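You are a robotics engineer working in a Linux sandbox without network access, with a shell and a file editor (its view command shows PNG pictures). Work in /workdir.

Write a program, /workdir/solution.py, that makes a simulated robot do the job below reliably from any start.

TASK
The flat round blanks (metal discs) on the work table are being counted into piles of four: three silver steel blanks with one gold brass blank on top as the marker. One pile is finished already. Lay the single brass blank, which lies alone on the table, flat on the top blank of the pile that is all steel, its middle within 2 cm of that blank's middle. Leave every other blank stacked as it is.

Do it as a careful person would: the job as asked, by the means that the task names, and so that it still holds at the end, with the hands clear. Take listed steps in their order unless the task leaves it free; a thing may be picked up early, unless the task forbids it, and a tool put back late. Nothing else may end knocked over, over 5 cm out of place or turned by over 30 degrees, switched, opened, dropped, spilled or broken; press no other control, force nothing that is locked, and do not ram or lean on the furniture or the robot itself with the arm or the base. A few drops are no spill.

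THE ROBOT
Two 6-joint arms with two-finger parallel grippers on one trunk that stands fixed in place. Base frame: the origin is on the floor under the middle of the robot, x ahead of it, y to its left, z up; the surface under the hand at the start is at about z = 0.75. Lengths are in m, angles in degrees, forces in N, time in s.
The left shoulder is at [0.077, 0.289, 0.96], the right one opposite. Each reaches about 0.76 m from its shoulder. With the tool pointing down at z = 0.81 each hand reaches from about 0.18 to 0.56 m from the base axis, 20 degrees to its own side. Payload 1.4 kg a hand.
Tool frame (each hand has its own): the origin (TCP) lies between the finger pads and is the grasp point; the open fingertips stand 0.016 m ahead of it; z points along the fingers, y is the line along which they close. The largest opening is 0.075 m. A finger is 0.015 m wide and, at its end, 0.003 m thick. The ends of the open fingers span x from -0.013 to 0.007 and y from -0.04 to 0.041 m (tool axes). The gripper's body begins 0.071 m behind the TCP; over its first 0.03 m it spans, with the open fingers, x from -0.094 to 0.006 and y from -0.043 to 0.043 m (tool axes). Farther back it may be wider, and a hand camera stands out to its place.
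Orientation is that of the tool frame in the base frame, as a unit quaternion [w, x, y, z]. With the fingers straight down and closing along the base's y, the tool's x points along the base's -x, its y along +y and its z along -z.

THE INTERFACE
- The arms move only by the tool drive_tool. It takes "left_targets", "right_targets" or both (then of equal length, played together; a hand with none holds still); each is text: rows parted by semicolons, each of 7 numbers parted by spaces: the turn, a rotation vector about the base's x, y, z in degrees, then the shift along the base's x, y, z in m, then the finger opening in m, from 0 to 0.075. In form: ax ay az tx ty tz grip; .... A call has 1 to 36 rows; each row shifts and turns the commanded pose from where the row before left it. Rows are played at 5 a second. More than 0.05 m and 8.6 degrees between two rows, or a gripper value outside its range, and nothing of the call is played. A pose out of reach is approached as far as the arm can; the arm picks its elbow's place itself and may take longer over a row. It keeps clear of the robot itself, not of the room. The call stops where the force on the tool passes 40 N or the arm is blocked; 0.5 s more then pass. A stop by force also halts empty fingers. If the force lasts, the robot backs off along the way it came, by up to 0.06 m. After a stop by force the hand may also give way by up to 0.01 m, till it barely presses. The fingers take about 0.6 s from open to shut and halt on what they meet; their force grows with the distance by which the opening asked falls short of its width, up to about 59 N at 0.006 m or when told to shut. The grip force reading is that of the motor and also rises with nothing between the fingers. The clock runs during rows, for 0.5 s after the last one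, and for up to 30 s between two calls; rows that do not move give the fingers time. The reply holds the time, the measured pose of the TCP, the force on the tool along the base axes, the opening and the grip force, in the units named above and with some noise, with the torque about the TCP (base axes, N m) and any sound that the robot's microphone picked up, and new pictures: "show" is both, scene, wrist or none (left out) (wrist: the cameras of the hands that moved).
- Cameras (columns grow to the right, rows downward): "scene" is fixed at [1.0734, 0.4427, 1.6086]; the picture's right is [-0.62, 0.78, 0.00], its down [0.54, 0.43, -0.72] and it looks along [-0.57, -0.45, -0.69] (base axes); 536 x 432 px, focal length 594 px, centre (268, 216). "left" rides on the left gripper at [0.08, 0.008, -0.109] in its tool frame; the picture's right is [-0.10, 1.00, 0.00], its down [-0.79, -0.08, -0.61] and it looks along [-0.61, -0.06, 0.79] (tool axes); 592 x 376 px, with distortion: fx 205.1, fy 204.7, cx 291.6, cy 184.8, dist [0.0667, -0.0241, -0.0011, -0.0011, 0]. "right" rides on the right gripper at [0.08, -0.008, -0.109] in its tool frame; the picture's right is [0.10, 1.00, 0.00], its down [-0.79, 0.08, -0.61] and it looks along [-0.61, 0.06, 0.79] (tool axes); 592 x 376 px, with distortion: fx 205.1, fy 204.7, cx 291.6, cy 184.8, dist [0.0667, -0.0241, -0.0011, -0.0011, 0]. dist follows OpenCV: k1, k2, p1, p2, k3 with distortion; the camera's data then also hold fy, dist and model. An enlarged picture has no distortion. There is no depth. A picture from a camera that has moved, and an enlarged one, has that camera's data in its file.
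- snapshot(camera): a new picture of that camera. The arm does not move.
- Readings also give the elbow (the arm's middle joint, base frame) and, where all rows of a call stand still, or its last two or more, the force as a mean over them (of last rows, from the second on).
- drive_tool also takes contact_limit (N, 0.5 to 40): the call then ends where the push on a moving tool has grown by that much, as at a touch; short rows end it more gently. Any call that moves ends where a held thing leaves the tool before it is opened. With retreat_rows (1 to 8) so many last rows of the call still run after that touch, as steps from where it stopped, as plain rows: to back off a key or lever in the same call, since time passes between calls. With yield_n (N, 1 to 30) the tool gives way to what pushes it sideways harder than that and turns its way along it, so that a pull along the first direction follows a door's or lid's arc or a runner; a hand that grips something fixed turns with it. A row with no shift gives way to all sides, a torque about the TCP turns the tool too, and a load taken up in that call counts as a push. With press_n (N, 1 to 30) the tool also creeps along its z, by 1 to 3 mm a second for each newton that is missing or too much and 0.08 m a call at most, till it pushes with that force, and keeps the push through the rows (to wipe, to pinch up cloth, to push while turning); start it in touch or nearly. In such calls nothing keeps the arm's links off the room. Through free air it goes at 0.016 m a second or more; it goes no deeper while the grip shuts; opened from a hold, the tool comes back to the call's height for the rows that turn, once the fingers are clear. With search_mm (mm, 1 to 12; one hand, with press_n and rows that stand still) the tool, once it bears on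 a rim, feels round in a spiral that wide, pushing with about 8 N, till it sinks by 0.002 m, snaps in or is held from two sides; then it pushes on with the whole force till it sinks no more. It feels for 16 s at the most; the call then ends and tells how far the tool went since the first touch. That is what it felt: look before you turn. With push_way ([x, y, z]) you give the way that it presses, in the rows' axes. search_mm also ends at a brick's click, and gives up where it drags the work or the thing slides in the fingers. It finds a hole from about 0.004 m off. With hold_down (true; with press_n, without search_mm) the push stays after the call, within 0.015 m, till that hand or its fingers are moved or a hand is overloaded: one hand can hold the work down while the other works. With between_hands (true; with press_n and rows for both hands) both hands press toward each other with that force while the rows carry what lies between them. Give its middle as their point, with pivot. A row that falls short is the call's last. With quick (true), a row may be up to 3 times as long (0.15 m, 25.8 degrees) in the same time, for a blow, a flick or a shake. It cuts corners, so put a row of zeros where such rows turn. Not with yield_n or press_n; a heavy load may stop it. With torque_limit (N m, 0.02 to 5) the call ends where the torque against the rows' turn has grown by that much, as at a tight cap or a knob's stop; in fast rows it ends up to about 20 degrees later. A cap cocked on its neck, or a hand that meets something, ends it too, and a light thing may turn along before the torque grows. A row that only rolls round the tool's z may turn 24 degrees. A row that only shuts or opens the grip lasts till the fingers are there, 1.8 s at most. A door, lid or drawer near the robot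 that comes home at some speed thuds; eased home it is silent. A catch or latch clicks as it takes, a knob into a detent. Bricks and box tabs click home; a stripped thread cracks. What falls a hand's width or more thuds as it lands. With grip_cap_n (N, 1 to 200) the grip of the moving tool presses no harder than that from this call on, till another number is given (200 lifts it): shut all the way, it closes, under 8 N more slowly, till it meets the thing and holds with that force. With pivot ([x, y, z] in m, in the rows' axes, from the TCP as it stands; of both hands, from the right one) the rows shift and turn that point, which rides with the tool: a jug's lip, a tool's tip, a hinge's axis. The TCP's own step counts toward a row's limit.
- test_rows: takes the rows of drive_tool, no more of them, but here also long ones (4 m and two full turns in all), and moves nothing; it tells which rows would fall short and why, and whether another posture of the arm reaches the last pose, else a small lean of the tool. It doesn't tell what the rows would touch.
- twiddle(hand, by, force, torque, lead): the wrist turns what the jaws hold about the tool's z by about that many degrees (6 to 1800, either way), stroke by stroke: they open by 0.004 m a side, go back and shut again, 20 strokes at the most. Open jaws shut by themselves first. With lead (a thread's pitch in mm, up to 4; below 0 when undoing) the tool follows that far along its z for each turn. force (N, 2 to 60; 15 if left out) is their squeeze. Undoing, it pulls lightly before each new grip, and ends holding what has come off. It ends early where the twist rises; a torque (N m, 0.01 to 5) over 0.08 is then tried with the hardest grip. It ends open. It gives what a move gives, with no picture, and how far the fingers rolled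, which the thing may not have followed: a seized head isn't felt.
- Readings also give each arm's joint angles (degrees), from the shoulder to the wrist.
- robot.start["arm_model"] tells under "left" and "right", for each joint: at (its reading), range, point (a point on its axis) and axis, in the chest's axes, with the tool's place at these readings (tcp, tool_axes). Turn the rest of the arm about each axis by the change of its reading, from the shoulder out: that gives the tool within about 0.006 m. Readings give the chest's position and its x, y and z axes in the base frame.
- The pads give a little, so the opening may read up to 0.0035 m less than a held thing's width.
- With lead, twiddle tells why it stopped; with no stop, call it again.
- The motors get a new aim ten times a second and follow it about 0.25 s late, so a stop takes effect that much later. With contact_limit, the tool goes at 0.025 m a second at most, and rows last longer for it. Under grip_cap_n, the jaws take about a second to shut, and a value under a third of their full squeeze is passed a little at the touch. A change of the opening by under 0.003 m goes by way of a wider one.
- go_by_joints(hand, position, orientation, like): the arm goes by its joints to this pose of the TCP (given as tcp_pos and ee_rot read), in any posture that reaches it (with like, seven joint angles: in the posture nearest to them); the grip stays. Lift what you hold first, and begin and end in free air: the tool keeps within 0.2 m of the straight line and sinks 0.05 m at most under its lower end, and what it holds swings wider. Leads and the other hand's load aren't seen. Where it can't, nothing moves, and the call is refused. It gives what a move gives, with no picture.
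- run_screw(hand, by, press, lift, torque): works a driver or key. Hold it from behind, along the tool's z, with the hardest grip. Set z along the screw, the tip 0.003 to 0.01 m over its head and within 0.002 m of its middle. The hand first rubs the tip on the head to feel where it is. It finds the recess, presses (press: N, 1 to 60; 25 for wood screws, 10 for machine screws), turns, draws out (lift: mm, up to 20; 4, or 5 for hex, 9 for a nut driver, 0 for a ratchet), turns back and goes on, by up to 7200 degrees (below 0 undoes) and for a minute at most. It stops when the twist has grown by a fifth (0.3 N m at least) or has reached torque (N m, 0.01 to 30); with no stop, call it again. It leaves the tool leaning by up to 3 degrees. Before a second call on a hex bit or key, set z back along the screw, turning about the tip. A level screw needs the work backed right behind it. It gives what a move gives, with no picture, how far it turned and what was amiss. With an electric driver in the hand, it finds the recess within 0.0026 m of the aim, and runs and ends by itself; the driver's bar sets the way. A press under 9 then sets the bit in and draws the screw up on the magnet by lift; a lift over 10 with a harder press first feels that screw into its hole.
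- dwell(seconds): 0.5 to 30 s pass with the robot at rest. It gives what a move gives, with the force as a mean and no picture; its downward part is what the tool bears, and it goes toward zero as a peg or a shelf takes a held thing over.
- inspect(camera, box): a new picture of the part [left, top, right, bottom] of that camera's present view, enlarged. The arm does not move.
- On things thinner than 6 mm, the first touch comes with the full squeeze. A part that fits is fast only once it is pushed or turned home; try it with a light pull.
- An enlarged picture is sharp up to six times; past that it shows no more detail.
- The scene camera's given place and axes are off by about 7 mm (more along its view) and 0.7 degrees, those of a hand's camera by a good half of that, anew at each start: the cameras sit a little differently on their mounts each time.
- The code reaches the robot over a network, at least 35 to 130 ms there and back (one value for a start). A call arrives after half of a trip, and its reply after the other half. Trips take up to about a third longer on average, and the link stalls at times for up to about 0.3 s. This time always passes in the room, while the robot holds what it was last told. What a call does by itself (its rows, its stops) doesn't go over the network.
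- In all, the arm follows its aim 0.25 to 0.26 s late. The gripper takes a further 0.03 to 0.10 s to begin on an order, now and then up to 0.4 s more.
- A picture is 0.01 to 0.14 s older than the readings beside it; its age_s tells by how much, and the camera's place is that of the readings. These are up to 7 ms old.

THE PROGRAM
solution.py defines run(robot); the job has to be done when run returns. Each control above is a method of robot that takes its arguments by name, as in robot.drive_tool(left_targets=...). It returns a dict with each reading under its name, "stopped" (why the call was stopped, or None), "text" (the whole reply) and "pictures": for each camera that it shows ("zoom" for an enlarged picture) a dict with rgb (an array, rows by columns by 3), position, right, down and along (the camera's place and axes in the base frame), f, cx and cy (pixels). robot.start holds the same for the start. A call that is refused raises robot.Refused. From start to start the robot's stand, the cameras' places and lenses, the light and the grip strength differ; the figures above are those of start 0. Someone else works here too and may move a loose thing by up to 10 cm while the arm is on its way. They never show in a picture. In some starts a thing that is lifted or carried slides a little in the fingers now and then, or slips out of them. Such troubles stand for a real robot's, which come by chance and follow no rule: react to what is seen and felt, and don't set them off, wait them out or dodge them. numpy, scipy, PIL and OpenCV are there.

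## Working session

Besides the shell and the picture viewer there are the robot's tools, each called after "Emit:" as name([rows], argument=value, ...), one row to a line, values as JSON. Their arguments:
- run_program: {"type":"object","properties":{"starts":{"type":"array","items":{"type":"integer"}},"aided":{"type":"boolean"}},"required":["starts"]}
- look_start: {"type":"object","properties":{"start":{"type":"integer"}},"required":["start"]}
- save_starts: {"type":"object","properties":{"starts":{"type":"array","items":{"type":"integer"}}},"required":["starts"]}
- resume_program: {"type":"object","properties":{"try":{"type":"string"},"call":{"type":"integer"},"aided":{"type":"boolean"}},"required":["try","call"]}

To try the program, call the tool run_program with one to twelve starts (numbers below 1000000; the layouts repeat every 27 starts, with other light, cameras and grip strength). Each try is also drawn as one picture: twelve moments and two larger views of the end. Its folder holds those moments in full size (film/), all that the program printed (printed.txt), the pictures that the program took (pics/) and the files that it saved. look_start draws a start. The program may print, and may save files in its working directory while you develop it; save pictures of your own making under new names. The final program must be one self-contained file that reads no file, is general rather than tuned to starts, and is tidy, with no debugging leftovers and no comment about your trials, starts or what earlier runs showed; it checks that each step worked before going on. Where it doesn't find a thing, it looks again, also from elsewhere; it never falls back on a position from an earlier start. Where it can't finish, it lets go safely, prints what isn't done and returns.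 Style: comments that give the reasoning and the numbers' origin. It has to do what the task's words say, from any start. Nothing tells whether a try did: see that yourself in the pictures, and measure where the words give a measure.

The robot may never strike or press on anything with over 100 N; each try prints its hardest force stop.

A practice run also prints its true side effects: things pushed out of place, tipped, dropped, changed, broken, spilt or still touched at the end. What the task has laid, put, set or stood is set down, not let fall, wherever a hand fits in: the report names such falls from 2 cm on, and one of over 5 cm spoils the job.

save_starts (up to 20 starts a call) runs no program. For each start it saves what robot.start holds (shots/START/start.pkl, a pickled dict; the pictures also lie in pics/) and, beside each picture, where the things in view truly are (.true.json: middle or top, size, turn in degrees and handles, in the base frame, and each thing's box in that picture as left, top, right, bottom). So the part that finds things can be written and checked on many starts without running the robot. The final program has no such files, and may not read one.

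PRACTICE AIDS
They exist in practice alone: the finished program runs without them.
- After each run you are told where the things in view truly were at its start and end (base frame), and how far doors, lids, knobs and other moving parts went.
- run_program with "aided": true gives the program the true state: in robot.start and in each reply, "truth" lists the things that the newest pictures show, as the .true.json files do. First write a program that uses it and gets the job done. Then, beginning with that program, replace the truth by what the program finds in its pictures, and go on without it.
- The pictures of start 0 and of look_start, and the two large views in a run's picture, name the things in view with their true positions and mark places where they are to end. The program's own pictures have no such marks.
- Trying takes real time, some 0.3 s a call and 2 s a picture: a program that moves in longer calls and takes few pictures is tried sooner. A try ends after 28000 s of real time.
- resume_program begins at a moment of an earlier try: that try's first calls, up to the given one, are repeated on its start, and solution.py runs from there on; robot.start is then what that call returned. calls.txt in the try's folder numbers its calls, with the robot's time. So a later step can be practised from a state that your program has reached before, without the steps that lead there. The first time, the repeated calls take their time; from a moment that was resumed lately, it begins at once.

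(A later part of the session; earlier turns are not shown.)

```bash
cd /workdir && cat src/c_job.py
```

```text
# --------------------------------------------------------------------------- the job

# Least scores of a match in an enlarged picture. The things themselves get 0.3 to 0.7,
# clutter and half matches about 0.1 to 0.2. The wider a search, the more it finds by
# chance, so a pile anywhere, or a blank at any slant, has to score more.
BLANK_SCORE, PILE_SCORE, FINGER_SCORE = 0.28, 0.22, 0.25
ANY_PILE_SCORE, CLEAR_SCORE = 0.28, 0.4
WEIGHT = 1.9          # N: a blank's volume of brass, at 8.5 g a cubic centimetre
# The hand's camera hangs under a leaning hand: at 46 degrees it is still 2 cm above the
# fingertips, at 52 about 5 mm. Under 30 the lean gains nothing that is needed.
LEAST_LEAN, GRASP_LEAN, MOST_LEAN = 30, 46, 52
HOVER = 0.008         # fingertips over a blank's top while they line up
LIFT = 0.022          # the height of carrying: the camera then passes over the pile
CARRY_GAP = 0.007     # over the pile's top; no more, so that a blank never has far to fall
NEAR = 0.095          # between the middles of held blank and pile: a finger clears it by 25 mm
# Empty fingertips pass over a finished pile, though the readings are 15 mm off.
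SAFE_Z = TABLE_Z + 4 * THICK + 0.035
GOOD_ENOUGH = 0.013   # of the 2 cm allowed, the rest being kept for the error in seeing
ATTEMPTS = 12

# How a hand takes the blank. It is `direct` if, held so, the blank can be laid on the pile.
Plan = namedtuple("Plan", "arm lean swing direct")


def clearance(blank, heading, pile):
    """The room that is left between the pile and a hand that takes a blank. Seen from
    above, up to the pile's height: the fingers, from shut to open and thickening toward
    the hand, and the camera 0.145 m behind them with its line of sight."""
    ahead, aside = Rotation.from_euler("z", -heading, degrees=True).apply(pile - blank)[:2]
    finger = np.vstack([np.linspace([0.009, 0.027], [0.009, 0.042], 4),
                        np.linspace([0.009, 0.042], [-0.035, 0.06], 10)])
    camera = np.linspace([-0.03, 0], [-0.145, 0], 12)
    offset = [ahead, abs(aside)]
    return min(np.hypot(*(finger - offset).T).min(), np.hypot(*(camera - offset).T).min() - 0.02) - RADIUS


class Job:
    def __init__(self, robot):
        self.robot = robot
        self.arms = {name: Arm(robot, name) for name in ("left", "right")}
        self.arm = None            # the arm at work
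        self.plan = None
        self.pile = None           # the middle of the steel pile's top
        self.pile_missed = False   # it wasn't where the hand's camera last looked for it
        self.first_seen = None     # the blank's middle when it was first found
        self.held = None           # the blank in the fingers, in the tool frame

    # ---- finding

    def picture(self, camera):
        return View(self.robot.snapshot(camera=camera)["pictures"][camera])

    def close_up(self, camera, point, extent):
        """An enlarged picture around a point, or None if that is out of the camera's view."""
        lens = Camera(self.robot.start["pictures"]["scene"]) if camera == "scene" else self.arms[camera].camera()
        box = lens.box_around(point, extent)
        return box and View(self.robot.inspect(camera=camera, box=box)["pictures"]["zoom"])

    def hand_view(self, point, extent):
        view = self.close_up(self.arm.name, point, extent)
        if not view:
            raise Trouble("the work is out of the %s hand's view" % self.arm.name)
        return view

    def up_for(self, camera, point):
        return UP if camera == "scene" else self.arms[camera].up_at(point)

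    def in_reach(self, points):
        """Ahead of the trunk, and within an arm's 0.76 m less what pointing down costs."""
        spans = [np.linalg.norm((points - arm.shoulder)[..., :2], axis=-1) for arm in self.arms.values()]
        return (points[..., 0] > 0.2) & (np.minimum(*spans) < 0.72)

    def is_on_pile(self, blank):
        return (level_distance(blank.centre, self.pile) < 2 * RADIUS
                and blank.centre[2] > self.pile[2] - THICK and not is_tipped(blank))

    def viewpoints(self):
        """The cameras to search with, one after the other. When those at hand have shown
        nothing, each hand in turn looks over the table from above, which also takes it
        out of the scene camera's way."""
        yield from [self.arm.name, "scene"] if self.arm else ["scene", *self.arms]
        for arm in self.arms.values():
            self.work_with(arm)
            inward = -np.sign(arm.shoulder[1])
            for heading in (20 * inward, 45 * inward):
                place = arm.shoulder + Rotation.from_euler("z", heading, degrees=True).apply([0.4, 0, 0])
                arm.move(np.r_[place[:2], TABLE_Z + 0.18], leaning(heading, 25))
                yield from (arm.name, "scene")

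    def measure_blank(self, camera, expected):
        """The brass blank where it is expected or close by, measured in an enlarged
        picture, or None."""
        view = self.close_up(camera, expected.centre, 0.045)
        if not view:
            return None
        # The scene camera is far off, but its axes are true within a degree.
        spread, slant = (0.012, 0) if camera == "scene" else (0.005, 7)
        spots = [on_table if camera == "scene" else by_size for by_size, on_table in gold_spots(view)]
        spots = [spot for spot in spots if level_distance(spot, expected.centre) < 0.1][:1]
        blank, score = best_of(fit_blank(view, Blank(centre, expected.normal), spread, slant)
                               for centre in [expected.centre, *spots])
        if score < CLEAR_SCORE and spots:    # after a fall it may lean on the pile
            tipped, tipped_score = fit_tipped_blank(view, spots[0])
            if tipped_score >= CLEAR_SCORE:
                return tipped
        return blank if score >= BLANK_SCORE else None

    def blank_seen_by(self, camera):
        """The lone brass blank in a camera's whole picture, or None."""
        view = self.picture(camera)
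        for by_size, on_table in gold_spots(view):
            # A patch has a blank's size if both put it equally far; part may be hidden.
            ratio = np.linalg.norm(by_size - view.origin) / np.linalg.norm(on_table - view.origin)
            near = on_table if camera == "scene" else by_size
            if not (0.5 < ratio < 1.5 and self.in_reach(near)):
                continue
            blank = self.measure_blank(camera, Blank(near, self.up_for(camera, near)))
            if blank is None:
                continue
            height = TABLE_Z + rest_height(blank)
            if blank.centre[2] - height > PILE_HEIGHT / 2 and not is_tipped(blank):
                raised = view.at_height(blank.centre, height + PILE_HEIGHT)
                if self.pile is not None and level_distance(raised, self.pile) < 2 * RADIUS:
                    height += PILE_HEIGHT
                elif self.pile_under(camera, blank) is not None:
                    continue    # the marker of a finished pile
            # From as far as the scene camera, height tells the distance better than size.
            return Blank(view.at_height(blank.centre, height), blank.normal) if camera == "scene" else blank
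        return None

    def find_blank(self):
        for camera in self.viewpoints():
            blank = self.blank_seen_by(camera)
            if blank:
                return blank
        raise Trouble("the lone brass blank is not to be seen within reach")

    def pile_past(self, blank, camera, near, spread, height_spread):
        """The top of a pile at about this place, seen past a brass blank, or None."""
        view = self.close_up(camera, near - THICK * UP, 0.06)
        if not view:
            return None
        view.mark_brass(blank)
        up = self.up_for(camera, near)
        # A falling blank may have shifted the top one, so that is also fitted by itself;
        # having fewer edges to match, it counts less.
        alone, score = fit_pile(view, near, up, spread, min(height_spread, THICK / 2), height=THICK, seams=[-THICK])
        top, score = best_of([fit_pile(view, near, up, spread, height_spread), (alone, 0.8 * score)])
        return top if score >= PILE_SCORE else None

    def pile_under(self, camera, blank):
        """The top of the pile on which a brass blank lies, or None."""
        return self.pile_past(blank, camera, blank.centre - THICK / 2 * blank.normal, RADIUS, 0.0025)

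    def measure_pile(self, camera, near):
        """The top of an all-steel pile at about this place, and its score."""
        view = self.close_up(camera, near - THICK * UP, 0.055)
        if not view:
            return None, 0
        up = self.up_for(camera, near)
        top, score = fit_pile(view, near, up, 0.02, 0.02)
        # Gold on its top or on the flank of its top blank would make it another thing.
        flank = top + arc(-1, 1, -THICK / 2, 20, RADIUS) @ disc_axes(view, top, up)
        gold = max(view.share(view.gold, face_points(view, top, up)), view.share(view.gold, flank))
        return top, score * (gold < 0.3)

    def find_pile(self):
        top_z = TABLE_Z + PILE_HEIGHT
        for camera in self.viewpoints():
            if camera == "scene" and self.pile_missed:    # it would only mislead again
                continue
            view = self.picture(camera)
            # A hand's camera is tilted by some degrees, which misplaces the table's height.
            heights = top_z + (np.zeros(1) if camera == "scene" else span(0.02, 0.01))
            top, score = best_of(self.measure_pile(camera, spot) for spot in pile_spots(view, heights, self.in_reach))
            if score >= ANY_PILE_SCORE:
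                return view.at_height(top, top_z) if camera == "scene" else np.r_[top[:2], top_z]
        raise Trouble("the all-steel pile is not to be seen within reach")

    # ---- planning

    def swings_for(self, blank, arm):
        """The swings with which a hand clears the pile and gets a grip, each with how
        awkward it is, the least first. A tipped blank has to be taken within 15 degrees of
        squarely or it flips over; that also keeps the fingers off a pile that it hides."""
        options = []
        for swing in range(-80, 81, 5):
            closing = arm.level_hand(blank.centre, 0, swing).apply([0, 1, 0])
            askew, margin = (90 - slant_of(blank, closing), -0.012) if is_tipped(blank) else (0, 0.008)
            room = clearance(blank.centre, arm.heading(blank.centre) + swing, self.pile)
            if askew < 15 and (room > margin or self.is_on_pile(blank)):
                options.append((abs(swing) / 5 + 3 * askew, swing))
        return sorted(options)

    def plan_for(self, blank):
        """How to take the blank: with the least lean that reaches both it and the pile,
        swung aside if need be. Only if neither hand can do that, with a hand that merely
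        reaches the blank."""
        options = []
        for arm in self.arms.values():
            if is_tipped(blank):    # levelling it uses up the hand's lean, so start with much
                needed, leans = None, (GRASP_LEAN, MOST_LEAN, LEAST_LEAN)
            else:
                # 6 mm in hand for the errors of seeing the pile from afar
                beyond = self.pile + 0.006 * arm.outward(self.pile) + CARRY_GAP * UP
                needed = arm.first_lean(beyond, range(LEAST_LEAN, MOST_LEAN + 1))
                # What is over GRASP_LEAN is added at the pile; it lowers the rim by under 3 mm.
                leans = range(min(needed or LEAST_LEAN, GRASP_LEAN), GRASP_LEAN + 1)
            over = blank.centre + (rest_height(blank) + HOVER) * UP
            for awkward, swing in self.swings_for(blank, arm):
                lean = arm.first_lean(over, leans, swing)
                if lean:
                    # Much lean is awkward too, and changing hands takes time.
                    cost = awkward + max(lean, needed or 150) + 10 * (arm is not self.arm)
                    options.append((Plan(arm, lean, swing, bool(needed)), -cost))
                    break
        if not options:
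            raise Trouble("neither hand can get at the brass blank")
        return best_of(options)[0]

    def work_with(self, arm):
        """Give one arm the table: the other waits above it, in front of its own shoulder."""
        if arm is not self.arm:
            for other in self.arms.values():
                if other is not arm:
                    other.rise(SAFE_Z)
                    other.move(np.r_[other.shoulder[:2] + [0.21, 0], TABLE_Z + 0.25], leaning(0, 0), pace=0.03)
            self.arm = arm
        arm.rise(SAFE_Z)

    # ---- taking the blank

    def look_again(self, blank):
        """The blank as the working hand's camera sees it now; it may have been moved."""
        blank = self.measure_blank(self.arm.name, blank) or self.blank_seen_by(self.arm.name)
        if blank is None:
            raise Trouble("the brass blank is no longer where it was")
        if not is_tipped(blank):
            self.arm.learn_up(blank)
        return blank

    def see_fingers(self):
        """Find where the camera sees the fingertips, unless that is known. Against a dark
        ground they may not show; then their stated place serves, good to about 4 mm."""
        arm = self.arm
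        if arm.finger_shift is None:
            shift, score = fit_fingers(self.hand_view(arm.position, 0.042), arm.position, arm.rotation)
            if score >= FINGER_SCORE:
                arm.finger_shift = shift

    def approach(self, blank):
        """Bring the hand to where its camera sees blank, pile and fingertips, and measure
        them all. Returns the blank."""
        arm = self.plan.arm
        self.work_with(arm)
        rotation = arm.level_hand(blank.centre, self.plan.lean, self.plan.swing)
        behind = blank.centre - 0.04 * unit(rotation.apply(UP) * [1, 1, 0])
        arm.move_tip(np.r_[behind[:2], SAFE_Z], rotation)
        blank = self.look_again(blank)
        self.see_fingers()
        top = self.pile_under(arm.name, blank) if self.is_on_pile(blank) else None
        if top is not None:
            self.pile = top
        elif blank.centre[2] - rest_height(blank) < TABLE_Z + 0.027:    # the readings' error at its worst
            self.see_pile_beside(blank)
        else:
            raise Trouble("the brass blank lies neither on the table nor on the pile")
        return blank

    def see_pile_beside(self, blank):
        """Place the pile by a blank on the table. The blank is close, so the table's height
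        is taken from it. The pile is farther, so the camera's tilt is taken out of its place."""
        self.pile[2] = blank.centre[2] - rest_height(blank) + PILE_HEIGHT
        to_read = turn_between(UP, self.arm.up_at(blank.centre))
        near = blank.centre + to_read.apply(self.pile - blank.centre)
        top = self.pile_past(blank, self.arm.name, near, 0.03, 0.008)
        if top is not None:
            self.pile[:2] = (blank.centre + to_read.inv().apply(top - blank.centre))[:2]
            self.pile_missed = False
        # If a new search has just found it there, or the blank leans on it, it is only hidden.
        elif not (self.pile_missed or is_tipped(blank)):
            self.miss_pile()

    def miss_pile(self):
        self.pile_missed = True
        raise Trouble("the pile is not seen where it was")

    def tip_goal(self, blank, beside):
        """Where the fingertips belong: over the blank or beside it. There they are 1 mm
        over the table, on the pile 3 mm so as not to catch the steel, and at most 9 mm
        under the middle of a tipped blank, which keeps that middle on the pads."""
        gap = 0.003 if self.is_on_pile(blank) else 0.001
        height = max(gap - rest_height(blank), -0.009) if beside else rest_height(blank) + HOVER
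        return blank.centre + height * self.arm.up_at(blank.centre)

    def line_up(self, blank):
        """Bring the open fingers straight down beside the blank, looking again after each
        move. Returns the blank, and False if it has been moved so far that the plan is void."""
        arm, plan = self.arm, self.plan
        arm.move_tip(np.r_[blank.centre[:2], SAFE_Z], arm.level_hand(blank.centre, plan.lean, plan.swing))
        beside = False
        for moves in range(12):
            arm.move_tip(self.tip_goal(blank, beside), arm.level_hand(blank.centre, plan.lean, plan.swing),
                         pace=0.008, learn=not beside)
            before, blank = blank, self.look_again(blank)
            if level_distance(before.centre, blank.centre) > 0.015:
                return blank, False
            self.see_fingers()
            up, closing = arm.up_at(blank.centre), arm.rotation.apply([0, 1, 0])
            miss = arm.tip_place() - self.tip_goal(blank, beside)
            along, across, above = np.abs([np.cross(closing, up), closing, up] @ miss)
            # The pads are 15 mm wide and have 12 mm to spare on each side. A roll of 0.04
            # puts one fingertip 2 mm higher on the blank than the other.
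            ease = 1 + moves / 12
            good = along < 0.003 * ease and across < 0.004 * ease and abs(closing @ up) < 0.04 * ease
            if beside and good and above < 0.002 * ease:
                return blank, True
            beside = good or (beside and max(along, across) < 0.008)
        raise Trouble("the fingers did not come to rest beside the brass blank")

    def grasp(self, blank):
        arm = self.arm
        self.remember_held(blank)
        self.held.centre[1] = arm.tip()[1]    # shutting draws it to the middle
        arm.set_grip(0.0)
        if not arm.holding():
            raise Trouble("the fingers did not shut on the brass blank")
        arm.load = WEIGHT
        # Up, and a tipped blank also away from what it leans on.
        arm.shift((CARRY_GAP if self.is_on_pile(blank) else LIFT) * np.r_[blank.normal[:2], 1], pace=0.007)
        self.see_held()

    def take_blank(self, blank):
        """Pick the blank up, following it if it is moved meanwhile. Returns False, with
        the hand empty, if it lies well on the pile already."""
        for _ in range(5):
            self.plan = self.plan_for(blank)
            blank = self.approach(blank)
            if self.lies_well(blank, self.pile):
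                return False
            self.plan = self.plan_for(blank)
            if self.plan.arm is self.arm:
                before, (blank, ready) = blank, self.line_up(blank)
                if ready:
                    self.pile += blank.centre - before.centre    # the readings drift with the posture
                    self.grasp(blank)
                    return True
        raise Trouble("the hand did not catch up with the brass blank")

    # ---- carrying it

    def remember_held(self, blank):
        to_tool = self.arm.rotation.inv()
        self.held = Blank(to_tool.apply(blank.centre - self.arm.position), to_tool.apply(blank.normal))

    def held_blank(self):
        arm = self.arm
        return Blank(arm.position + arm.rotation.apply(self.held.centre), arm.rotation.apply(self.held.normal))

    def see_held(self):
        """Measure the blank in the fingers anew, as it may have slid. Returns it."""
        if not self.arm.holding():
            raise Trouble("the brass blank has slipped from the fingers")
        guess = self.held_blank()
        view = self.hand_view(guess.centre, 0.04)
        blank, score = fit_blank(view, guess, 0.004, 4)
        if score < CLEAR_SCORE:    # not clearly where it was: search wider
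            blank, score = best_of([(blank, score), fit_blank(view, guess, 0.012, 25)])
        if score < BLANK_SCORE:
            raise Trouble("the brass blank is not seen in the fingers")
        self.remember_held(blank)
        return blank

    def see_pile_and_held(self):
        """Measure held blank and pile from one pose. Returns how far apart their middles are."""
        blank = self.see_held()
        top = self.pile_past(blank, self.arm.name, self.pile, 0.025, 0.008)
        if top is None:
            self.miss_pile()
        self.pile, self.pile_missed = top, False
        return np.linalg.norm(np.cross(blank.centre - top, self.arm.up_at(top)))

    def pose_over(self, spot, gap):
        """The hand's pose that holds the blank level over a spot, with `gap` under the
        lowest point of blank and fingers. If that is out of reach, it leans a bit more."""
        arm, (x, _, z) = self.arm, self.held.normal
        up = arm.up_at(spot)
        # The pads keep the blank square to them, so only the lean matters. Either face
        # may be the top: take the one that asks for the nearer lean.
        level = (np.degrees(np.arctan2(-x, -z)) + 60) % 180 - 60
        for lean in [*np.arange(level, MOST_LEAN), MOST_LEAN]:
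            rotation = arm.level_hand(spot, lean)
            lowest = max(half_height(lean - level), rotation.apply(self.held.centre - arm.tip()) @ up)
            position = spot + (gap + lowest) * up - rotation.apply(self.held.centre)
            if arm.solve(position, rotation) is not None:
                return position, rotation
        raise Trouble("the %s hand can't hold the brass blank over its place" % arm.name)

    def bring_near_pile(self):
        """Carry the blank low toward the pile, to where it has to climb. That is at least
        55 degrees to one side, where blank and fingers don't hide the pile from the camera."""
        blank, inward = self.held_blank(), -self.arm.outward(self.pile)
        away = (blank.centre - self.pile) * [1, 1, 0]
        side = np.arctan2(np.cross(inward, away)[2], inward @ away)
        spot = self.pile + NEAR * Rotation.from_euler("z", np.copysign(max(abs(side), np.radians(55)), side)).apply(inward)
        self.arm.move(*self.pose_over(spot - PILE_HEIGHT * UP, LIFT), pace=0.01)

    def carry(self, spot):
        """Go level to over a spot. Unless that leads away from the pile, first climb till
        the blank passes over it."""
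        arm, centre = self.arm, self.held_blank().centre
        position, rotation = self.pose_over(np.r_[spot[:2], self.pile[2]], CARRY_GAP)
        if (spot - centre)[:2] @ (self.pile - centre)[:2] < 0:
            position[2] = arm.position[2]
        if position[2] - arm.position[2] > 0.003:
            arm.shift((position[2] - arm.position[2]) * UP, pace=0.008)
        arm.move(position, rotation, pace=0.012)

    def lower(self):
        """Lower a held blank till it is borne. The force reading is mostly friction, so the
        touch is told by the height: the soft arm stays behind its aim. A step of 3 mm
        presses with a newton or two."""
        arm = self.arm
        arm.load = 0.0
        for _ in range(20):
            if not arm.holding():
                return
            height = arm.position[2]
            arm.shift(-0.003 * UP, pace=0.003, learn=False)
            if height - arm.position[2] < 0.0015:
                return

    def let_go(self):
        self.arm.load, self.held = 0.0, None
        if self.arm.grip != OPEN:
            self.arm.set_grip(OPEN)
        self.arm.rise(SAFE_Z)

    def set_down(self, spot):
        self.arm.move(*self.pose_over(spot, 0.002), pace=0.004)
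        self.lower()
        self.let_go()

    def lay_on_pile(self):
        # A blank that lay closer than this was measured along with the pile.
        if level_distance(self.held_blank().centre, self.pile) > NEAR - 0.01:
            self.bring_near_pile()
            self.see_pile_and_held()
        self.carry(self.pile)
        for moves in range(6):
            # Setting down mends the rest, but a short move is good only to some 4 mm.
            if self.see_pile_and_held() < 0.005 + 0.001 * moves:
                self.set_down(self.pile)
                return
            self.arm.move(*self.pose_over(self.pile, CARRY_GAP), pace=0.006)
        raise Trouble("the brass blank did not come to rest over the pile")

    def lay_aside(self):
        """Lay a blank that is still in the fingers flat and well clear of the pile, toward
        where it first lay: between two things on a table there is table."""
        if self.arm.holding():
            spot = self.pile + 0.14 * unit((self.first_seen - self.pile) * [1, 1, 0]) - PILE_HEIGHT * UP
            self.carry(spot)
            self.set_down(spot)

    # ---- checking and ending

    def lies_well(self, blank, top):
        """Whether a blank lies flat on the middle of a pile's top."""
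        up, offset = self.arm.up_at(top), blank.centre - top
        return (np.linalg.norm(np.cross(offset, up)) < GOOD_ENOUGH
                and abs(offset @ up - THICK / 2) < 0.004 and slant_of(blank, up) < 10)

    def check_pile(self):
        """Draw the hand back and see that the blank lies well on the pile."""
        arm = self.arm
        arm.shift(-0.035 * arm.outward(self.pile), pace=0.01)
        blank = self.measure_blank(arm.name, Blank(self.pile + THICK / 2 * UP, arm.up_at(self.pile)))
        top = self.pile_under(arm.name, blank) if blank and self.is_on_pile(blank) else None
        if top is None or not self.lies_well(blank, top):
            raise Trouble("the brass blank is not seen lying flat on the pile's middle")

    def step_back(self):
        """Draw the working hand back and up: clear of the blanks, and seeing more of them."""
        arm = self.arm
        arm.rise(SAFE_Z)
        reach = level_distance(arm.position, arm.shoulder)
        if reach > 0.5:
            back = arm.position - min(reach - 0.48, 0.1) * arm.outward(arm.position)
            arm.move(np.r_[back[:2], TABLE_Z + 0.13], arm.level_hand(back, LEAST_LEAN))

    def clear_hand(self):
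        """Leave the hand empty and clear, whatever went before. If the blank can't be laid
        aside, it is set down where it is."""
        for step in (self.lay_aside, self.lower, self.let_go, self.step_back) if self.arm else ():
            try:
                step()
            except (Trouble, self.robot.Refused) as error:
                print("While clearing the hand:", error)

    def attempt(self):
        """Do the job from a new look. Raises Trouble unless it is seen to be done."""
        blank = self.find_blank()
        if self.first_seen is None:
            self.first_seen = blank.centre
        if self.pile is None or (self.pile_missed and not (self.is_on_pile(blank) or is_tipped(blank))):
            self.pile = self.find_pile()
        if not self.take_blank(blank):
            return
        if not self.plan.direct:
            raise Trouble("held as it is, the brass blank does not reach the pile")
        self.lay_on_pile()
        self.check_pile()


def run(robot):
    job = Job(robot)
    for _ in range(ATTEMPTS):
        try:
            job.attempt()
            trouble = None
        except (Trouble, robot.Refused) as error:
            trouble = str(error)
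            print("Trouble:", trouble)
        job.clear_hand()
        if trouble is None:
            print("The brass blank lies on the steel pile.")
            return
    print("Not done: the brass blank is not known to lie on the steel pile;", trouble)
```

```bash
cd /workdir && cat src/b_arm.py; cat runs/015_start28/calls.txt | sed -n 58,80p | cut -c1-600
```

```text
# --------------------------------------------------------------------------- moving

class Trouble(Exception):
    """A step didn't work: the hand is to be freed and the job begun again from a new look."""


def leaning(heading, lean):
    """A hand that points down, leaned toward a heading, its fingers closing level."""
    return Rotation.from_euler("ZY", [heading, 180 - lean], degrees=True)


class Arm:
    """One arm, driven so that it comes to rest where it is asked to.

    Its joints are springs with friction: each stops short of its aim on the side from
    which it came, and gives way under a load. Uncorrected, that is over a centimetre at
    the fingers. So the aim of each joint is put ahead by as much, and what error remains
    after a move is learned for the next.
    """

    # Per joint, from the shoulder out (the model's third joint is fixed): the lag that
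    # friction leaves, degrees, and the give under a torque, degrees per N m. Both are
    # the aim less the reading of this type of arm.
    LAG = np.array([0.25, 0.8, 0.5, 0.4, 0.3, 0.25])
    GIVE = np.array([0.72, 0.72, 0.72, 5.0, 5.0, 5.0])
    JOINTS = [0, 1, 3, 4, 5, 6]
    # The elbow is straight at 14 degrees and steers poorly near that. Keeping it at 34
    # or more costs 8 mm of reach.
    LEAST_ELBOW = 34

    def __init__(self, robot, name):
        self.robot, self.name = robot, name
        model = robot.start["arm_model"][name]
        chest = np.array(robot.start["chest position"], float)
        self.points = np.array(model["point"], float)[self.JOINTS] + chest
        self.joint_axes = unit(np.array(model["axis"], float)[self.JOINTS])
        self.zero = np.array(model["at"], float)[self.JOINTS]
        self.limits = np.array(model["range"], float)[self.JOINTS].T + [[2], [-2]]
        self.limits[0, 2] = self.LEAST_ELBOW
        self.shoulder = self.points[0]
        self.read(robot.start)
        self.zero_pose = self.position, self.rotation
        self.aim = self.position, self.rotation
        self.way = np.zeros(6)     # from -1 to 1: on which side each joint's aim lies
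        self.bias = np.zeros(6)
        self.load = 0.0            # N, the weight in the fingers
        self.grip = OPEN
        self.finger_shift = None   # where its camera sees the fingers, see fit_fingers
        self.skew = UP             # the true vertical as it reads with the arm straight ahead
        camera = robot.start["pictures"][name]
        self.lens = camera
        self.mount = self.rotation.inv().apply(
            [camera["position"] - self.position, camera["right"], camera["down"], camera["along"]])

    def read(self, reply):
        self.position = np.array(reply[self.name + "_tcp_pos"], float)
        self.rotation = Rotation.from_quat(np.roll(reply[self.name + "_ee_rot"], -1))
        self.angles = np.array(reply[self.name + "_joint angles"], float)[self.JOINTS]
        self.width = reply[self.name + "_grip_width"]

    def camera(self):
        """The hand's camera where it is now."""
        place, right, down, along = self.rotation.apply(self.mount)
        return Camera(dict(self.lens, position=self.position + place, right=right, down=down, along=along))

    def heading(self, point):
        return np.degrees(np.arctan2(*(point - self.shoulder)[1::-1]))

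    def outward(self, point):
        return unit((point - self.shoulder) * [1, 1, 0])

    def up_at(self, point):
        """The true vertical, as the readings give it with the hand near a point. Their
        error of some degrees lies in the joints, so it swings round with the arm."""
        return Rotation.from_euler("z", self.heading(point), degrees=True).apply(self.skew)

    def learn_up(self, blank):
        """A blank that lies flat shows the true vertical, each time within a degree or two."""
        seen = Rotation.from_euler("z", -self.heading(blank.centre), degrees=True).apply(blank.normal)
        self.skew = seen if self.skew is UP else unit(self.skew + seen)

    def level_hand(self, point, lean, swing=0):
        """The rotation for work at a point: leaned away from the shoulder, swung aside
        from that by `swing`, the fingers closing truly level."""
        return turn_between(UP, self.up_at(point)) * leaning(self.heading(point) + swing, lean)

    def tip(self):
        """The middle between the fingers' lowest corners, as the camera sees it (tool frame)."""
        return TIP if self.finger_shift is None else TIP + self.finger_shift

    def tip_place(self):
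        return self.position + self.rotation.apply(self.tip())

    def first_lean(self, tip, leans, swing=0):
        """The first of these leans with which the fingertips reach a place, or None."""
        for lean in leans:
            rotation = self.level_hand(tip, lean, swing)
            if self.solve(tip - rotation.apply(self.tip()), rotation) is not None:
                return lean
        return None

    def move_tip(self, tip, rotation, **how):
        self.move(tip - rotation.apply(self.tip()), rotation, **how)

    def holding(self):
        """Shut fingers stand a blank's width apart, less the pads' give, or a little less
        if it has slid off their middle."""
        return self.grip == 0 and 0.036 < self.width < 0.055

    def forward(self, angles):
        """The tool's place, its rotation and their Jacobian (per radian) at joint angles."""
        turn, shift, points, axes = np.eye(3), np.zeros(3), [], []
        steps = Rotation.from_rotvec(self.joint_axes * (angles - self.zero)[:, None], degrees=True)
        for point, axis, step in zip(self.points, self.joint_axes, steps.as_matrix()):
            points.append(turn @ point + shift)
            axes.append(turn @ axis)
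            turn, shift = turn @ step, shift + turn @ (point - step @ point)
        position = turn @ self.zero_pose[0] + shift
        jacobian = np.hstack([np.cross(axes, position - points), axes]).T
        return position, Rotation.from_matrix(turn) * self.zero_pose[1], jacobian

    def solve(self, position, rotation, angles=None, slack=0.0):
        """Joint angles for a pose, or None if it is out of reach. `slack` (degrees)
        widens the joints' limits, for poses on the way."""
        angles = self.angles if angles is None else angles
        for _ in range(40):
            here, turned, jacobian = self.forward(angles)
            error = np.r_[position - here, (rotation * turned.inv()).as_rotvec()]
            if np.abs(error).max() < 2e-5:
                inside = (angles >= self.limits[0] - slack) & (angles <= self.limits[1] + slack)
                return angles if inside.all() else None
            step = np.degrees(np.linalg.solve(jacobian.T @ jacobian + 1e-6 * np.eye(6), jacobian.T @ error))
            angles = angles + step / max(1, np.abs(step).max() / 15)
            angles[2] = max(angles[2], 16)    # never over to the other side of a straight elbow
        return None

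    def move(self, position, rotation, pace=0.02, learn=True):
        """Go straight to a pose, by about `pace` a row (a fifth of a second), easing in
        and out. `learn` is False where the hand may touch something."""
        first, last = self.solve(self.position, self.rotation, slack=20), self.solve(position, rotation, slack=12)
        if last is None:
            raise Trouble("a pose is out of the %s arm's reach" % self.name)
        # An arm at full stretch may start a little beyond the model's reach.
        path = [self.angles if first is None else first]
        turn = (rotation * self.rotation.inv()).as_rotvec()
        # The links trail the motors unseen, and settle late, if a joint makes much over
        # 3 degrees a row.
        count = int(np.ceil(max(np.linalg.norm(position - self.position) / pace,
                                np.abs(last - path[0]).max() / 3))) + 1
        for share in (1 - np.cos(np.linspace(0, np.pi, count + 1)[1:-1])) / 2:
            angles = self.solve(self.position + share * (position - self.position),
                                Rotation.from_rotvec(share * turn) * self.rotation, path[-1], slack=20)
            if angles is not None:
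                path.append(angles)
        way, aims = self.way, []
        for before, angles in zip(path, path[1:] + [last]):
            # The aim changes sides only for a real reversal, of 0.1 to 0.2 degrees.
            way = np.clip(way + (angles - before) / 0.1, -1, 1)
            carry = self.GIVE * self.load * self.forward(angles)[2][2]
            aims.append(self.forward(angles + way * self.LAG + carry + self.bias)[:2])
        self.way = way
        self.play(aims + aims[-1:])
        reached = self.solve(self.position, self.rotation, slack=20)
        if learn and reached is not None:
            self.bias = np.clip(self.bias + 0.7 * (last - reached), -1.2, 1.2)

    def shift(self, by, **how):
        self.move(self.position + by, self.rotation, **how)

    def rise(self, height):
        """Take the fingertips up to a height, unless they are there or higher: straight
        up, or drawing back a little if the arm is at full stretch."""
        lack = height - self.tip_place()[2]
        if lack > 0.003:
            for back in np.arange(0, 0.03, 0.004):
                goal = self.position + lack * UP - back * self.outward(self.position)
                if self.solve(goal, self.rotation) is not None:
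                    break
            self.move(goal, self.rotation, pace=0.01)

        """Open or shut, and give the fingers their time: up to a second."""
        self.grip = opening
        self.play([self.aim] * 4)

    def play(self, aims):
        """Send aims as rows, split to keep to a row's limits of 0.05 m and 8.6 degrees."""
        rows = []
        for position, rotation in aims:
            turn, shift = (rotation * self.aim[1].inv()).as_rotvec(degrees=True), position - self.aim[0]
            parts = int(max(np.linalg.norm(turn) / 8, np.linalg.norm(shift) / 0.045)) + 1
            rows += [" ".join("%.6f" % v for v in (*turn / parts, *shift / parts, self.grip))] * parts
            self.aim = position, rotation
        for first in range(0, len(rows), 36):
            reply = self.robot.drive_tool(**{self.name + "_targets": ";".join(rows[first:first + 36])})
            self.read(reply)
            if reply["stopped"]:
                self.aim, self.way = (self.position, self.rotation), np.zeros(6)
                raise Trouble("the %s arm was stopped: %s" % (self.name, reply["stopped"]))
58 102.3 s inspect
59 103.5 s inspect
60 105.7 s drive_tool
61 107.9 s drive_tool
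62 109.9 s drive_tool
63 112.1 s drive_tool
64 113.0 s drive_tool
65 113.1 s snapshot
66 113.2 s inspect
67 127.1 s snapshot
68 127.3 s inspect
69 129.2 s drive_tool
70 129.3 s inspect
71 142.2 s snapshot
72 142.3 s inspect
73 154.2 s drive_tool
74 154.4 s snapshot
75 154.5 s inspect
76 168.2 s snapshot
77 168.3 s inspect
78 170.3 s drive_tool
79 170.4 s inspect
80 183.5 s snapshot
```

```bash
cd /workdir && cat src/z_debug.py; cat h_24.py; cat show.py; ls runs/015_start28 runs/015_start28/film
```

```text
# ---------------- development only
import pickle as _pk, functools as _ft, time as _tm
np.set_printoptions(precision=1, suppress=True, linewidth=200)
_notes, _log, _last = [], [], {}
def _note(*a): _notes.append(' '.join(str(x) for x in a))
def _mm(v): return str(np.round(np.asarray(v, float) * 1e3, 1)).replace('  ', ' ')
class _Robot:
    def __init__(s, r): s._r = r; s.start = r.start; s.Refused = r.Refused; _log.append(('start', {}, r.start))
    def __getattr__(s, n):
        def f(**kw):
            r = getattr(s._r, n)(**kw); _log.append((n, kw, r)); _last.update(r)
            if r.get('stopped'): _note('STOP', r['stopped'])
            if 'sound' in r['text'] or 'heard' in r['text']: _note('SOUND', [l for l in r['text'].split('\n') if 'sound' in l or 'heard' in l])
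            return r
        return f
def _wrap(name, fmt):
    g = globals()[name]
    def f(*a, **k):
        r = g(*a, **k); _note('   #%d' % (len(_log) - 1), name, fmt(r, *a)); return r
    globals()[name] = f
def _tb():
    t = [t['centre'] for t in _last.get('truth', []) if t['name'] == 'brass blank' and t['centre'][0] < .79]
    return 'true ' + _mm(t[0]) if t else ''
_wrap('fit_blank', lambda r, *a: '%s n %s s %.2f %s' % (_mm(r[0].centre), np.degrees(r[0].normal[:2]), r[1], _tb()))
_wrap('fit_pile', lambda r, *a: '%s s %.2f' % (_mm(r[0]), r[1]))
_wrap('fit_fingers', lambda r, *a: '%s s %.2f' % (_mm(r[0]), r[1]))
_mv = Arm.move
def _move(s, p, R, **k):
    d = p - s.position
    try: _mv(s, p, R, **k)
    finally: _note('  move', s.name[0], 't', _last.get('clock'), 'by', _mm(d), 'err', _mm(s.position - p), '%.1fdeg' % np.degrees((s.rotation * R.inv()).magnitude()), 'elbow', s.angles[2], 'w', s.width, 'bias', s.bias)
Arm.move = _move
for _n in 'plan_for approach line_up grasp bring_near_pile carry set_down check_pile clear_hand find_blank find_pile see_pile_and_held see_held lies_well'.split():
    def _mk(n, g):
        def f(s, *a, **k):
            if n not in ('plan_for', 'see_pile_and_held', 'see_held', 'lies_well'): _note(n)
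            try: r = g(s, *a, **k)
            except Trouble as e: _note('TROUBLE in', n, e); raise
            if n == 'plan_for': _note('plan', r.arm.name, r[1:])
            if n == 'lies_well' and s.is_on_pile(a[0]): _note('lies_well', r, _mm(a[0].centre - a[1]))
            if n == 'see_held': _note('  held', _mm(s.held.centre - s.arm.tip()), 'lean %.1f roll %.1f' % (np.degrees(np.arctan2(s.held.normal[0], -s.held.normal[2])), np.degrees(s.held.normal[1])))
            if n == 'see_pile_and_held': _note('  apart', _mm(r))
            return r
        return f
    setattr(Job, _n, _mk(_n, getattr(Job, _n)))
_run = run
def run(robot):
    try: _run(_Robot(robot))
    finally:
        open('notes.txt', 'w').write('\n'.join(_notes) + '\n'); _pk.dump(_log, open('log.pkl', 'wb'))

# Practice only: let go of the blank at a set distance short of the pile's middle, once.
_drops = {}
_carry = Job.carry
def _carry2(s, spot):
    if spot is not s.pile or _drops.get('done'):
        return _carry(s, spot)
    _drops['done'] = True
    key = int(abs(s.robot.start['pictures']['scene']['position'][0]) * 1e5) % len(_DIST)
    d = _DIST[key]
    _carry(s, s.pile + d * unit((s.held_blank().centre - s.pile) * [1, 1, 0]))
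    _note('TESTDROP', d); print('test drop at', d)
    s.arm.load, s.held = 0.0, None
    s.arm.set_grip(OPEN)
    raise Trouble('test drop')
Job.carry = _carry2
_DIST = [0.018, 0.022, 0.028, 0.034, 0.040, 0.046]
_DIST=[0.024]
_fp = Job.find_pile
def _fp2(s):
    p = _fp(s)
    return p + [-0.03, -0.2, 0] if s.pile is None else p
Job.find_pile = _fp2
import sys, pickle, numpy as np, cv2
# usage: show.py out cols width run:call ...
out, cols, width = sys.argv[1], int(sys.argv[2]), int(sys.argv[3])
ims=[]; cache={}
for a in sys.argv[4:]:
    run, c = a.split(':')[:2]
    if run not in cache: cache[run]=pickle.load(open('runs/%s/log.pkl'%run,'rb'))
    r=cache[run][int(c)][2]
    p=r['pictures']; k=a.split(':')[2] if a.count(':')>1 else list(p)[0]
    im=np.asarray(p[k]['rgb']).astype(np.uint8)[...,::-1]
    im=cv2.resize(im,(width,int(width*376/592)),interpolation=cv2.INTER_CUBIC)
    cv2.putText(im,a,(4,14),cv2.FONT_HERSHEY_SIMPLEX,0.45,(0,255,0),1); ims.append(im)
while len(ims)%cols: ims.append(np.zeros_like(ims[0]))
cv2.imwrite(out,np.vstack([np.hstack(ims[i:i+cols]) for i in range(0,len(ims),cols)]))
runs/015_start28:
calls.txt
film
film.png
log.pkl
notes.txt
pics
printed.txt
solution.py

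runs/015_start28/film:
00_0s.png
01_7s.png
02_32s.png
03_52s.png
04_77s.png
05_97s.png
06_142s.png
07_184s.png
08_222s.png
09_249s.png
10_296s.png
11_309s.png
```

```bash
cd /workdir && python3 -c "
import pickle
L=pickle.load(open('runs/015_start28/log.pkl','rb'))
for i in (60,61,62,63,64,69,73):
    n,kw,r=L[i]
    print(i,n,kw.get('left_targets','').count(';')+1); print(r['text'][:900]); 
    print('rows',kw.get('left_targets'))
    print()
"
```

```text
60 drive_tool 4
clock: 105.7
left_tcp_pos: [0.5782, 0.0355, 0.7981]
left_ee_rot: [0.299, 0.219, 0.925, -0.077]
left_force: [0.8, -0.6, -3.2]
left_ft_torque: [-0.02, -0.02, -0.01]
left_grip_width: 0.0486
left_finger_force: 52.0
left_joint angles: [26.9, 56.3, 0.0, 67.8, 19.9, 89.5, 0.4]
left_elbow: [0.274, 0.1921, 1.1061]
right_tcp_pos: [0.2699, -0.3009, 1.0028]
right_ee_rot: [0.006, 0.003, 1.0, 0.003]
right_force: [0.1, 0.4, -0.1]
right_ft_torque: [0.0, -0.04, 0.01]
right_grip_width: 0.0749
right_finger_force: 0.0
right_joint angles: [-0.5, -4.4, 0.0, 103.6, 80.2, 89.7, -0.2]
right_elbow: [0.06, -0.3, 1.2229]
left joints allow a turn about the tool's z of: [120.0, -120.0]
chest position: [0.0, -0.0001, 0.9601]
chest axes: [[1.0, 0.0, 0.0], [0.0, 1.0, 0.0], [0.0, 0.0, 1.0]]
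rows -0.745708 -1.426184 0.077536 0.003859 -0.001576 0.020526 0.000000;-0.001186 -0.002365 -0.000000 -0.000238 0.000119 0.007958 0.000000;-0.000573 -0.001142 0.000000 -0.000129 0.000064 0.003979 0.000000;0.000000 0.000000 0.000000 0.000000 0.000000 0.000000 0.000000

61 drive_tool 8
clock: 107.9
left_tcp_pos: [0.6319, 0.0782, 0.8013]
left_ee_rot: [0.307, 0.173, 0.934, -0.061]
left_force: [-7.7, 2.8, -1.9]
left_ft_torque: [-0.03, -0.02, -0.01]
left_grip_width: 0.0486
left_finger_force: 51.0
left_joint angles: [21.1, 64.9, 0.0, 50.6, 28.0, 89.7, 0.2]
left_elbow: [0.3019, 0.2071, 1.072]
right_tcp_pos: [0.2699, -0.3009, 1.0028]
right_ee_rot: [0.006, 0.003, 1.0, 0.003]
right_force: [-0.2, 0.1, 0.2]
right_ft_torque: [0.02, -0.02, -0.03]
right_grip_width: 0.0749
right_finger_force: 0.1
right_joint angles: [-0.5, -4.4, 0.0, 103.6, 80.2, 89.7, -0.2]
right_elbow: [0.06, -0.3, 1.2229]
left joints allow a turn about the tool's z of: [120.0, -120.0]
chest position: [0.0, -0.0001, 0.9601]
chest axes: [[1.0, 0.0, 0.0], [0.0, 1.0, 0.0], [0.0, 0.0, 1.0]]
rows 0.662958 1.359180 0.263507 -0.001049 0.004082 -0.016367 0.000000;-0.016925 -0.094403 0.787119 0.007356 0.005921 0.000316 0.000000;-0.001843 -0.147219 1.157273 0.010634 0.008661 0.000460 0.000000;0.031745 -0.178090 1.314079 0.011822 0.009743 0.000517 0.000000;0.050085 -0.168440 1.224602 0.010651 0.008889 0.000472 0.000000;0.033225 -0.115273 0.888564 0.007358 0.006199 0.000329 0.000000;0.011560 -0.040933 0.325262 0.002622 0.002222 0.000118 0.000000;0.000000 0.000000 0.000000 0.000000 0.000000 0.000000 0.000000

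62 drive_tool 4
clock: 109.9
left_tcp_pos: [0.6257, 0.0797, 0.7981]
left_ee_rot: [0.295, 0.174, 0.938, -0.059]
left_force: [1.8, 0.0, 0.5]
left_mean force: [2.89, -0.9, 0.24]
left_ft_torque: [0.03, 0.09, 0.02]
left_grip_width: 0.0746
left_finger_force: 0.0
left_joint angles: [21.2, 64.7, 0.0, 51.1, 29.2, 89.7, 0.2]
left_elbow: [0.3011, 0.2069, 1.0731]
left hand out of reach, approached as far as the arm can: row 1 (row 1: the arm can't take that pose from this posture; short by 0.0 m and 3.0 degrees)
right_tcp_pos: [0.2699, -0.3009, 1.0028]
right_ee_rot: [0.006, 0.003, 1.0, 0.003]
right_force: [0.0, 0.4, -0.2]
right_mean force: [0.06, 0.25, -0.03]
right_ft_torque: [-0.02, 0.03, -0.02]
right_grip_width: 0.0749
right_finger_force: 0.1
right_joint angles: [-0.5, -4.4, 0.0, 103.6, 80.2, 89.7, -0.2]
right_elbow: [0.06, -0.3, 1.2229]
left joints allow a turn about the tool's z of: [120.0, -120.0]
chest positi
rows 0.000000 0.000000 0.000000 0.000000 0.000000 0.000000 0.075000;0.000000 0.000000 0.000000 0.000000 0.000000 0.000000 0.075000;0.000000 0.000000 0.000000 0.000000 0.000000 0.000000 0.075000;0.000000 0.000000 0.000000 0.000000 0.000000 0.000000 0.075000

63 drive_tool 8
clock: 112.1
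left_tcp_pos: [0.6306, 0.0797, 0.8505]
left_ee_rot: [0.275, 0.175, 0.944, -0.054]
left_force: [12.3, -4.5, -0.3]
left_ft_torque: [-0.01, -0.03, 0.02]
left_grip_width: 0.0746
left_finger_force: 0.0
left_joint angles: [21.0, 70.8, 0.0, 26.1, 50.6, 89.7, 0.1]
left_elbow: [0.3112, 0.203, 1.0471]
right_tcp_pos: [0.2699, -0.3009, 1.0028]
right_ee_rot: [0.006, 0.003, 1.0, 0.003]
right_force: [0.8, -0.1, 0.0]
right_ft_torque: [0.0, 0.04, 0.01]
right_grip_width: 0.0749
right_finger_force: 0.2
right_joint angles: [-0.5, -4.4, 0.0, 103.6, 80.2, 89.7, -0.2]
right_elbow: [0.06, -0.3, 1.2229]
left joints allow a turn about the tool's z of: [120.0, -120.0]
chest position: [0.0, -0.0001, 0.9601]
chest axes: [[1.0, 0.0, 0.0], [0.0, 1.0, 0.0], [0.0, 0.0, 1.0]]
rows 0.812469 2.089409 -0.019628 -0.009841 0.003371 0.002791 0.075000;-0.006129 -0.015968 -0.000000 -0.000094 0.000036 0.007594 0.075000;-0.000000 -0.000000 0.000000 -0.000212 0.000082 0.010717 0.075000;-0.000000 -0.000000 0.000000 -0.000244 0.000094 0.011890 0.075000;0.000000 0.000000 -0.000000 -0.000229 0.000088 0.010708 0.075000;0.000000 0.000000 -0.000000 -0.000163 0.000063 0.007407 0.075000;-0.000000 -0.000000 0.000000 -0.000060 0.000023 0.002643 0.075000;0.000000 0.000000 0.000000 0.000000 0.000000 0.000000 0.075000

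64 drive_tool 18
clock: 113.0
left_tcp_pos: [0.6254, 0.0818, 0.8535]
left_ee_rot: [0.26, 0.175, 0.948, -0.052]
left_force: [-0.9, 0.5, -1.4]
left_ft_torque: [0.0, 0.06, 0.02]
left_grip_width: 0.0746
left_finger_force: 0.0
left_joint angles: [21.0, 74.7, 0.0, 16.9, 57.7, 89.5, 0.1]
left_elbow: [0.3159, 0.2022, 1.03]
left hand out of reach, approached as far as the arm can: row 1 (row 1: the arm is stretched; short by 0.003 m and 1.0 degrees)
right_tcp_pos: [0.2699, -0.3009, 1.0028]
right_ee_rot: [0.006, 0.003, 1.0, 0.003]
right_force: [-0.5, 0.7, 0.2]
right_ft_torque: [-0.01, 0.02, 0.0]
right_grip_width: 0.0749
right_finger_force: 0.0
right_joint angles: [-0.5, -4.4, 0.0, 103.6, 80.2, 89.7, -0.2]
right_elbow: [0.06, -0.3, 1.2229]
left joints allow a turn about the tool's z of: [20.0, -20.0]
chest position: [0.0, -0.0001, 0.9601]
chest axes: [[1.0, 0.0, 0.0], [0.0, 1.0, 0.0], [0.0, 0.0, 1.0]]
rows 0.729432 1.803626 0.011944 0.003382 -0.000742 0.001484 0.075000;0.034348 0.137467 -0.008730 -0.002528 0.000924 0.000645 0.075000;0.055964 0.223924 -0.014276 -0.004104 0.001501 0.001051 0.075000;0.075691 0.302734 -0.019427 -0.005492 0.002007 0.001434 0.075000;0.092865 0.371224 -0.024026 -0.006683 0.002442 0.001769 0.075000;0.106902 0.427061 -0.027926 -0.007645 0.002793 0.002043 0.075000;0.117326 0.468340 -0.030990 -0.008348 0.003049 0.002246 0.075000;0.123777 0.493659 -0.033095 -0.008771 0.003203 0.002372 0.075000;0.126028 0.502155 -0.034138 -0.008899 0.003250 0.002415 0.075000;0.123993 0.493546 -0.034039 -0.008728 0.003188 0.002375 0.075000;0.154753 0.453989 -0.009238 -0.008217 0.003144 0.002252 0.075000;0.145851 0.412120 -0.006322 -0.007476 0.002878 0.002054 0.075000;0.127045 0.358105 -0.006047 -0.006491 0.002499 0.001785 0.075000;0.103786 0.291946 -0.005322 -0.005288 0.002036 0.001455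 0.075000;0.076873 0.215894 -0.004168 -0.003909 0.001505 0.001076 0.075000;0.047217 0.132542 -0.002616 -0.002407 0.000927 0.000653 0.075000;0.015961 0.044669 -0.000955 -0.000801 0.000309 0.000230 0.075000;0.000000 0.000000 0.000000 0.000000 0.000000 0.000000 0.075000

69 drive_tool 25
clock: 129.2
left_tcp_pos: [0.6323, 0.0796, 0.8695]
left_ee_rot: [0.281, 0.174, 0.942, -0.056]
left_force: [-3.4, 0.4, 1.1]
left_ft_torque: [-0.02, -0.06, 0.04]
left_grip_width: 0.0746
left_finger_force: 0.1
left_joint angles: [20.9, 73.2, 0.0, 17.1, 56.3, 89.6, 0.1]
left_elbow: [0.3149, 0.2028, 1.0359]
left hand out of reach, approached as far as the arm can: row 1 (row 1: the arm is stretched; short by 0.034 m and 1.0 degrees)
right_tcp_pos: [0.2699, -0.3009, 1.0028]
right_ee_rot: [0.006, 0.003, 1.0, 0.003]
right_force: [1.0, 1.2, 0.0]
right_ft_torque: [0.01, 0.0, -0.04]
right_grip_width: 0.0749
right_finger_force: 0.1
right_joint angles: [-0.5, -4.4, 0.0, 103.6, 80.2, 89.7, -0.2]
right_elbow: [0.06, -0.3, 1.2229]
left joints allow a turn about the tool's z of: [20.0, -20.0]
chest position: [0.0, -0.0001, 0.9601]
chest axes: [[1.0, 0.0, 0.0], [0.0, 1.0, 0.0], [0.0, 0.0, 1.0]]
rows -0.444423 -1.190897 0.020603 0.030311 -0.011794 -0.007731 0.075000;-0.444423 -1.190897 0.020603 0.030311 -0.011794 -0.007731 0.075000;-0.444423 -1.190897 0.020603 0.030311 -0.011794 -0.007731 0.075000;-0.009524 -0.095771 0.109896 -0.001765 -0.001239 -0.000115 0.075000;0.029943 -0.177362 0.104359 -0.002750 -0.002017 -0.000149 0.075000;0.060058 -0.252348 0.088666 -0.002766 -0.000434 -0.000178 0.075000;-0.093266 -0.249215 0.078190 -0.003294 -0.000312 -0.000205 0.075000;-0.110131 -0.294001 0.092286 -0.003835 -0.000387 -0.000228 0.075000;-0.124794 -0.332773 0.104516 -0.004300 -0.000453 -0.000246 0.075000;-0.136956 -0.364742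 0.114631 -0.004681 -0.000508 -0.000261 0.075000;-0.146366 -0.389259 0.122423 -0.004969 -0.000552 -0.000271 0.075000;-0.152827 -0.405828 0.127733 -0.005158 -0.000583 -0.000276 0.075000;-0.156197 -0.414118 0.130449 -0.005246 -0.000601 -0.000276 0.075000;-0.156398 -0.413966 0.130513 -0.005231 -0.000606 -0.000272 0.075000;-0.153413 -0.405386 0.127919 -0.005111 -0.000597 -0.000263 0.075000;-0.147291 -0.388562 0.122716 -0.004891 -0.000575 -0.000250 0.075000;-0.138144 -0.363845 0.115007 -0.004574 -0.000541 -0.000232 0.075000;-0.126149 -0.331748 0.104946 -0.004166 -0.000495 -0.000210 0.075000;-0.111544 -0.292930 0.092735 -0.003675 -0.000438 -0.000184 0.075000;-0.094622 -0.248186 0.078621 -0.003112 -0.000372 -0.000155 0.075000;-0.076472 -0.198376 0.062901 -0.002507 -0.000281 -0.000129 0.075000;-0.054913 -0.144687 0.045870 -0.001802 -0.000225 -0.000087 0.075000;-0.033371 -0.087996 0.027903 -0.001096 -0.000138 -0.000053 0.075000;-0.011136 -0.029542 0.009361 -0.000367 -0.000047 -0.000017 0.075000;0.000000 0.000000 0.000000 0.000000 0.000000 0.000000 0.075000

73 drive_tool 21
clock: 154.2
left_tcp_pos: [0.632, 0.0801, 0.8666]
left_ee_rot: [0.279, 0.174, 0.943, -0.056]
left_force: [0.3, 0.0, 0.2]
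left_ft_torque: [-0.03, -0.05, -0.01]
left_grip_width: 0.0746
left_finger_force: 0.0
left_joint angles: [20.9, 74.0, 0.0, 16.1, 56.9, 89.6, 0.1]
left_elbow: [0.3161, 0.2022, 1.0332]
left hand out of reach, approached as far as the arm can: row 1 (row 1: the arm is stretched; short by 0.039 m and 2.0 degrees)
right_tcp_pos: [0.2699, -0.301, 1.0028]
right_ee_rot: [0.006, 0.003, 1.0, 0.003]
right_force: [0.0, -0.2, -1.1]
right_ft_torque: [-0.01, 0.0, 0.0]
right_grip_width: 0.0749
right_finger_force: 0.0
right_joint angles: [-0.5, -4.4, 0.0, 103.6, 80.2, 89.7, -0.2]
right_elbow: [0.06, -0.3, 1.2229]
left joints allow a turn about the tool's z of: [20.0, -20.0]
chest position: [0.0, -0.0001, 0.9601]
chest axes: [[1.0, 0.0, 0.0], [0.0, 1.0, 0.0], [0.0, 0.0, 1.0]]
rows 0.760619 1.692372 -0.757996 0.038461 -0.001114 0.010205 0.075000;0.760619 1.692372 -0.757996 0.038461 -0.001114 0.010205 0.075000;0.044979 0.120290 -0.002701 -0.002102 0.000878 0.000092 0.075000;0.073591 0.196816 -0.004416 -0.003334 0.001394 0.000182 0.075000;0.100206 0.268000 -0.006005 -0.004421 0.001849 0.000283 0.075000;0.124081 0.331861 -0.007423 -0.005412 0.002263 0.000369 0.075000;0.144571 0.386673 -0.008632 -0.006256 0.002616 0.000443 0.075000;0.161118 0.430938 -0.009597 -0.006933 0.002900 0.000503 0.075000;0.173270 0.463449 -0.010294 -0.007424 0.003105 0.000549 0.075000;0.180696 0.483318 -0.010704 -0.007717 0.003228 0.000578 0.075000;0.183194 0.490003 -0.010820 -0.007803 0.003264 0.000589 0.075000;0.180696 0.483322 -0.010640 -0.007681 0.003213 0.000584 0.075000;0.173270 0.463455 -0.010172 -0.007353 0.003076 0.000562 0.075000;0.161118 0.430947 -0.009432 -0.006828 0.002856 0.000523 0.075000;0.144571 0.386683 -0.008440 -0.006120 0.002560 0.000470 0.075000;0.124081 0.331870 -0.007227 -0.005248 0.002195 0.000404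 0.075000;0.100205 0.268006 -0.005824 -0.004235 0.001772 0.000326 0.075000;0.073568 0.196844 -0.004262 -0.003124 0.001307 0.000229 0.075000;0.044993 0.120280 -0.002613 -0.001889 0.000791 0.000154 0.075000;0.015139 0.040458 -0.000880 -0.000634 0.000265 0.000053 0.075000;0.000000 0.000000 0.000000 0.000000 0.000000 0.000000 0.075000
```

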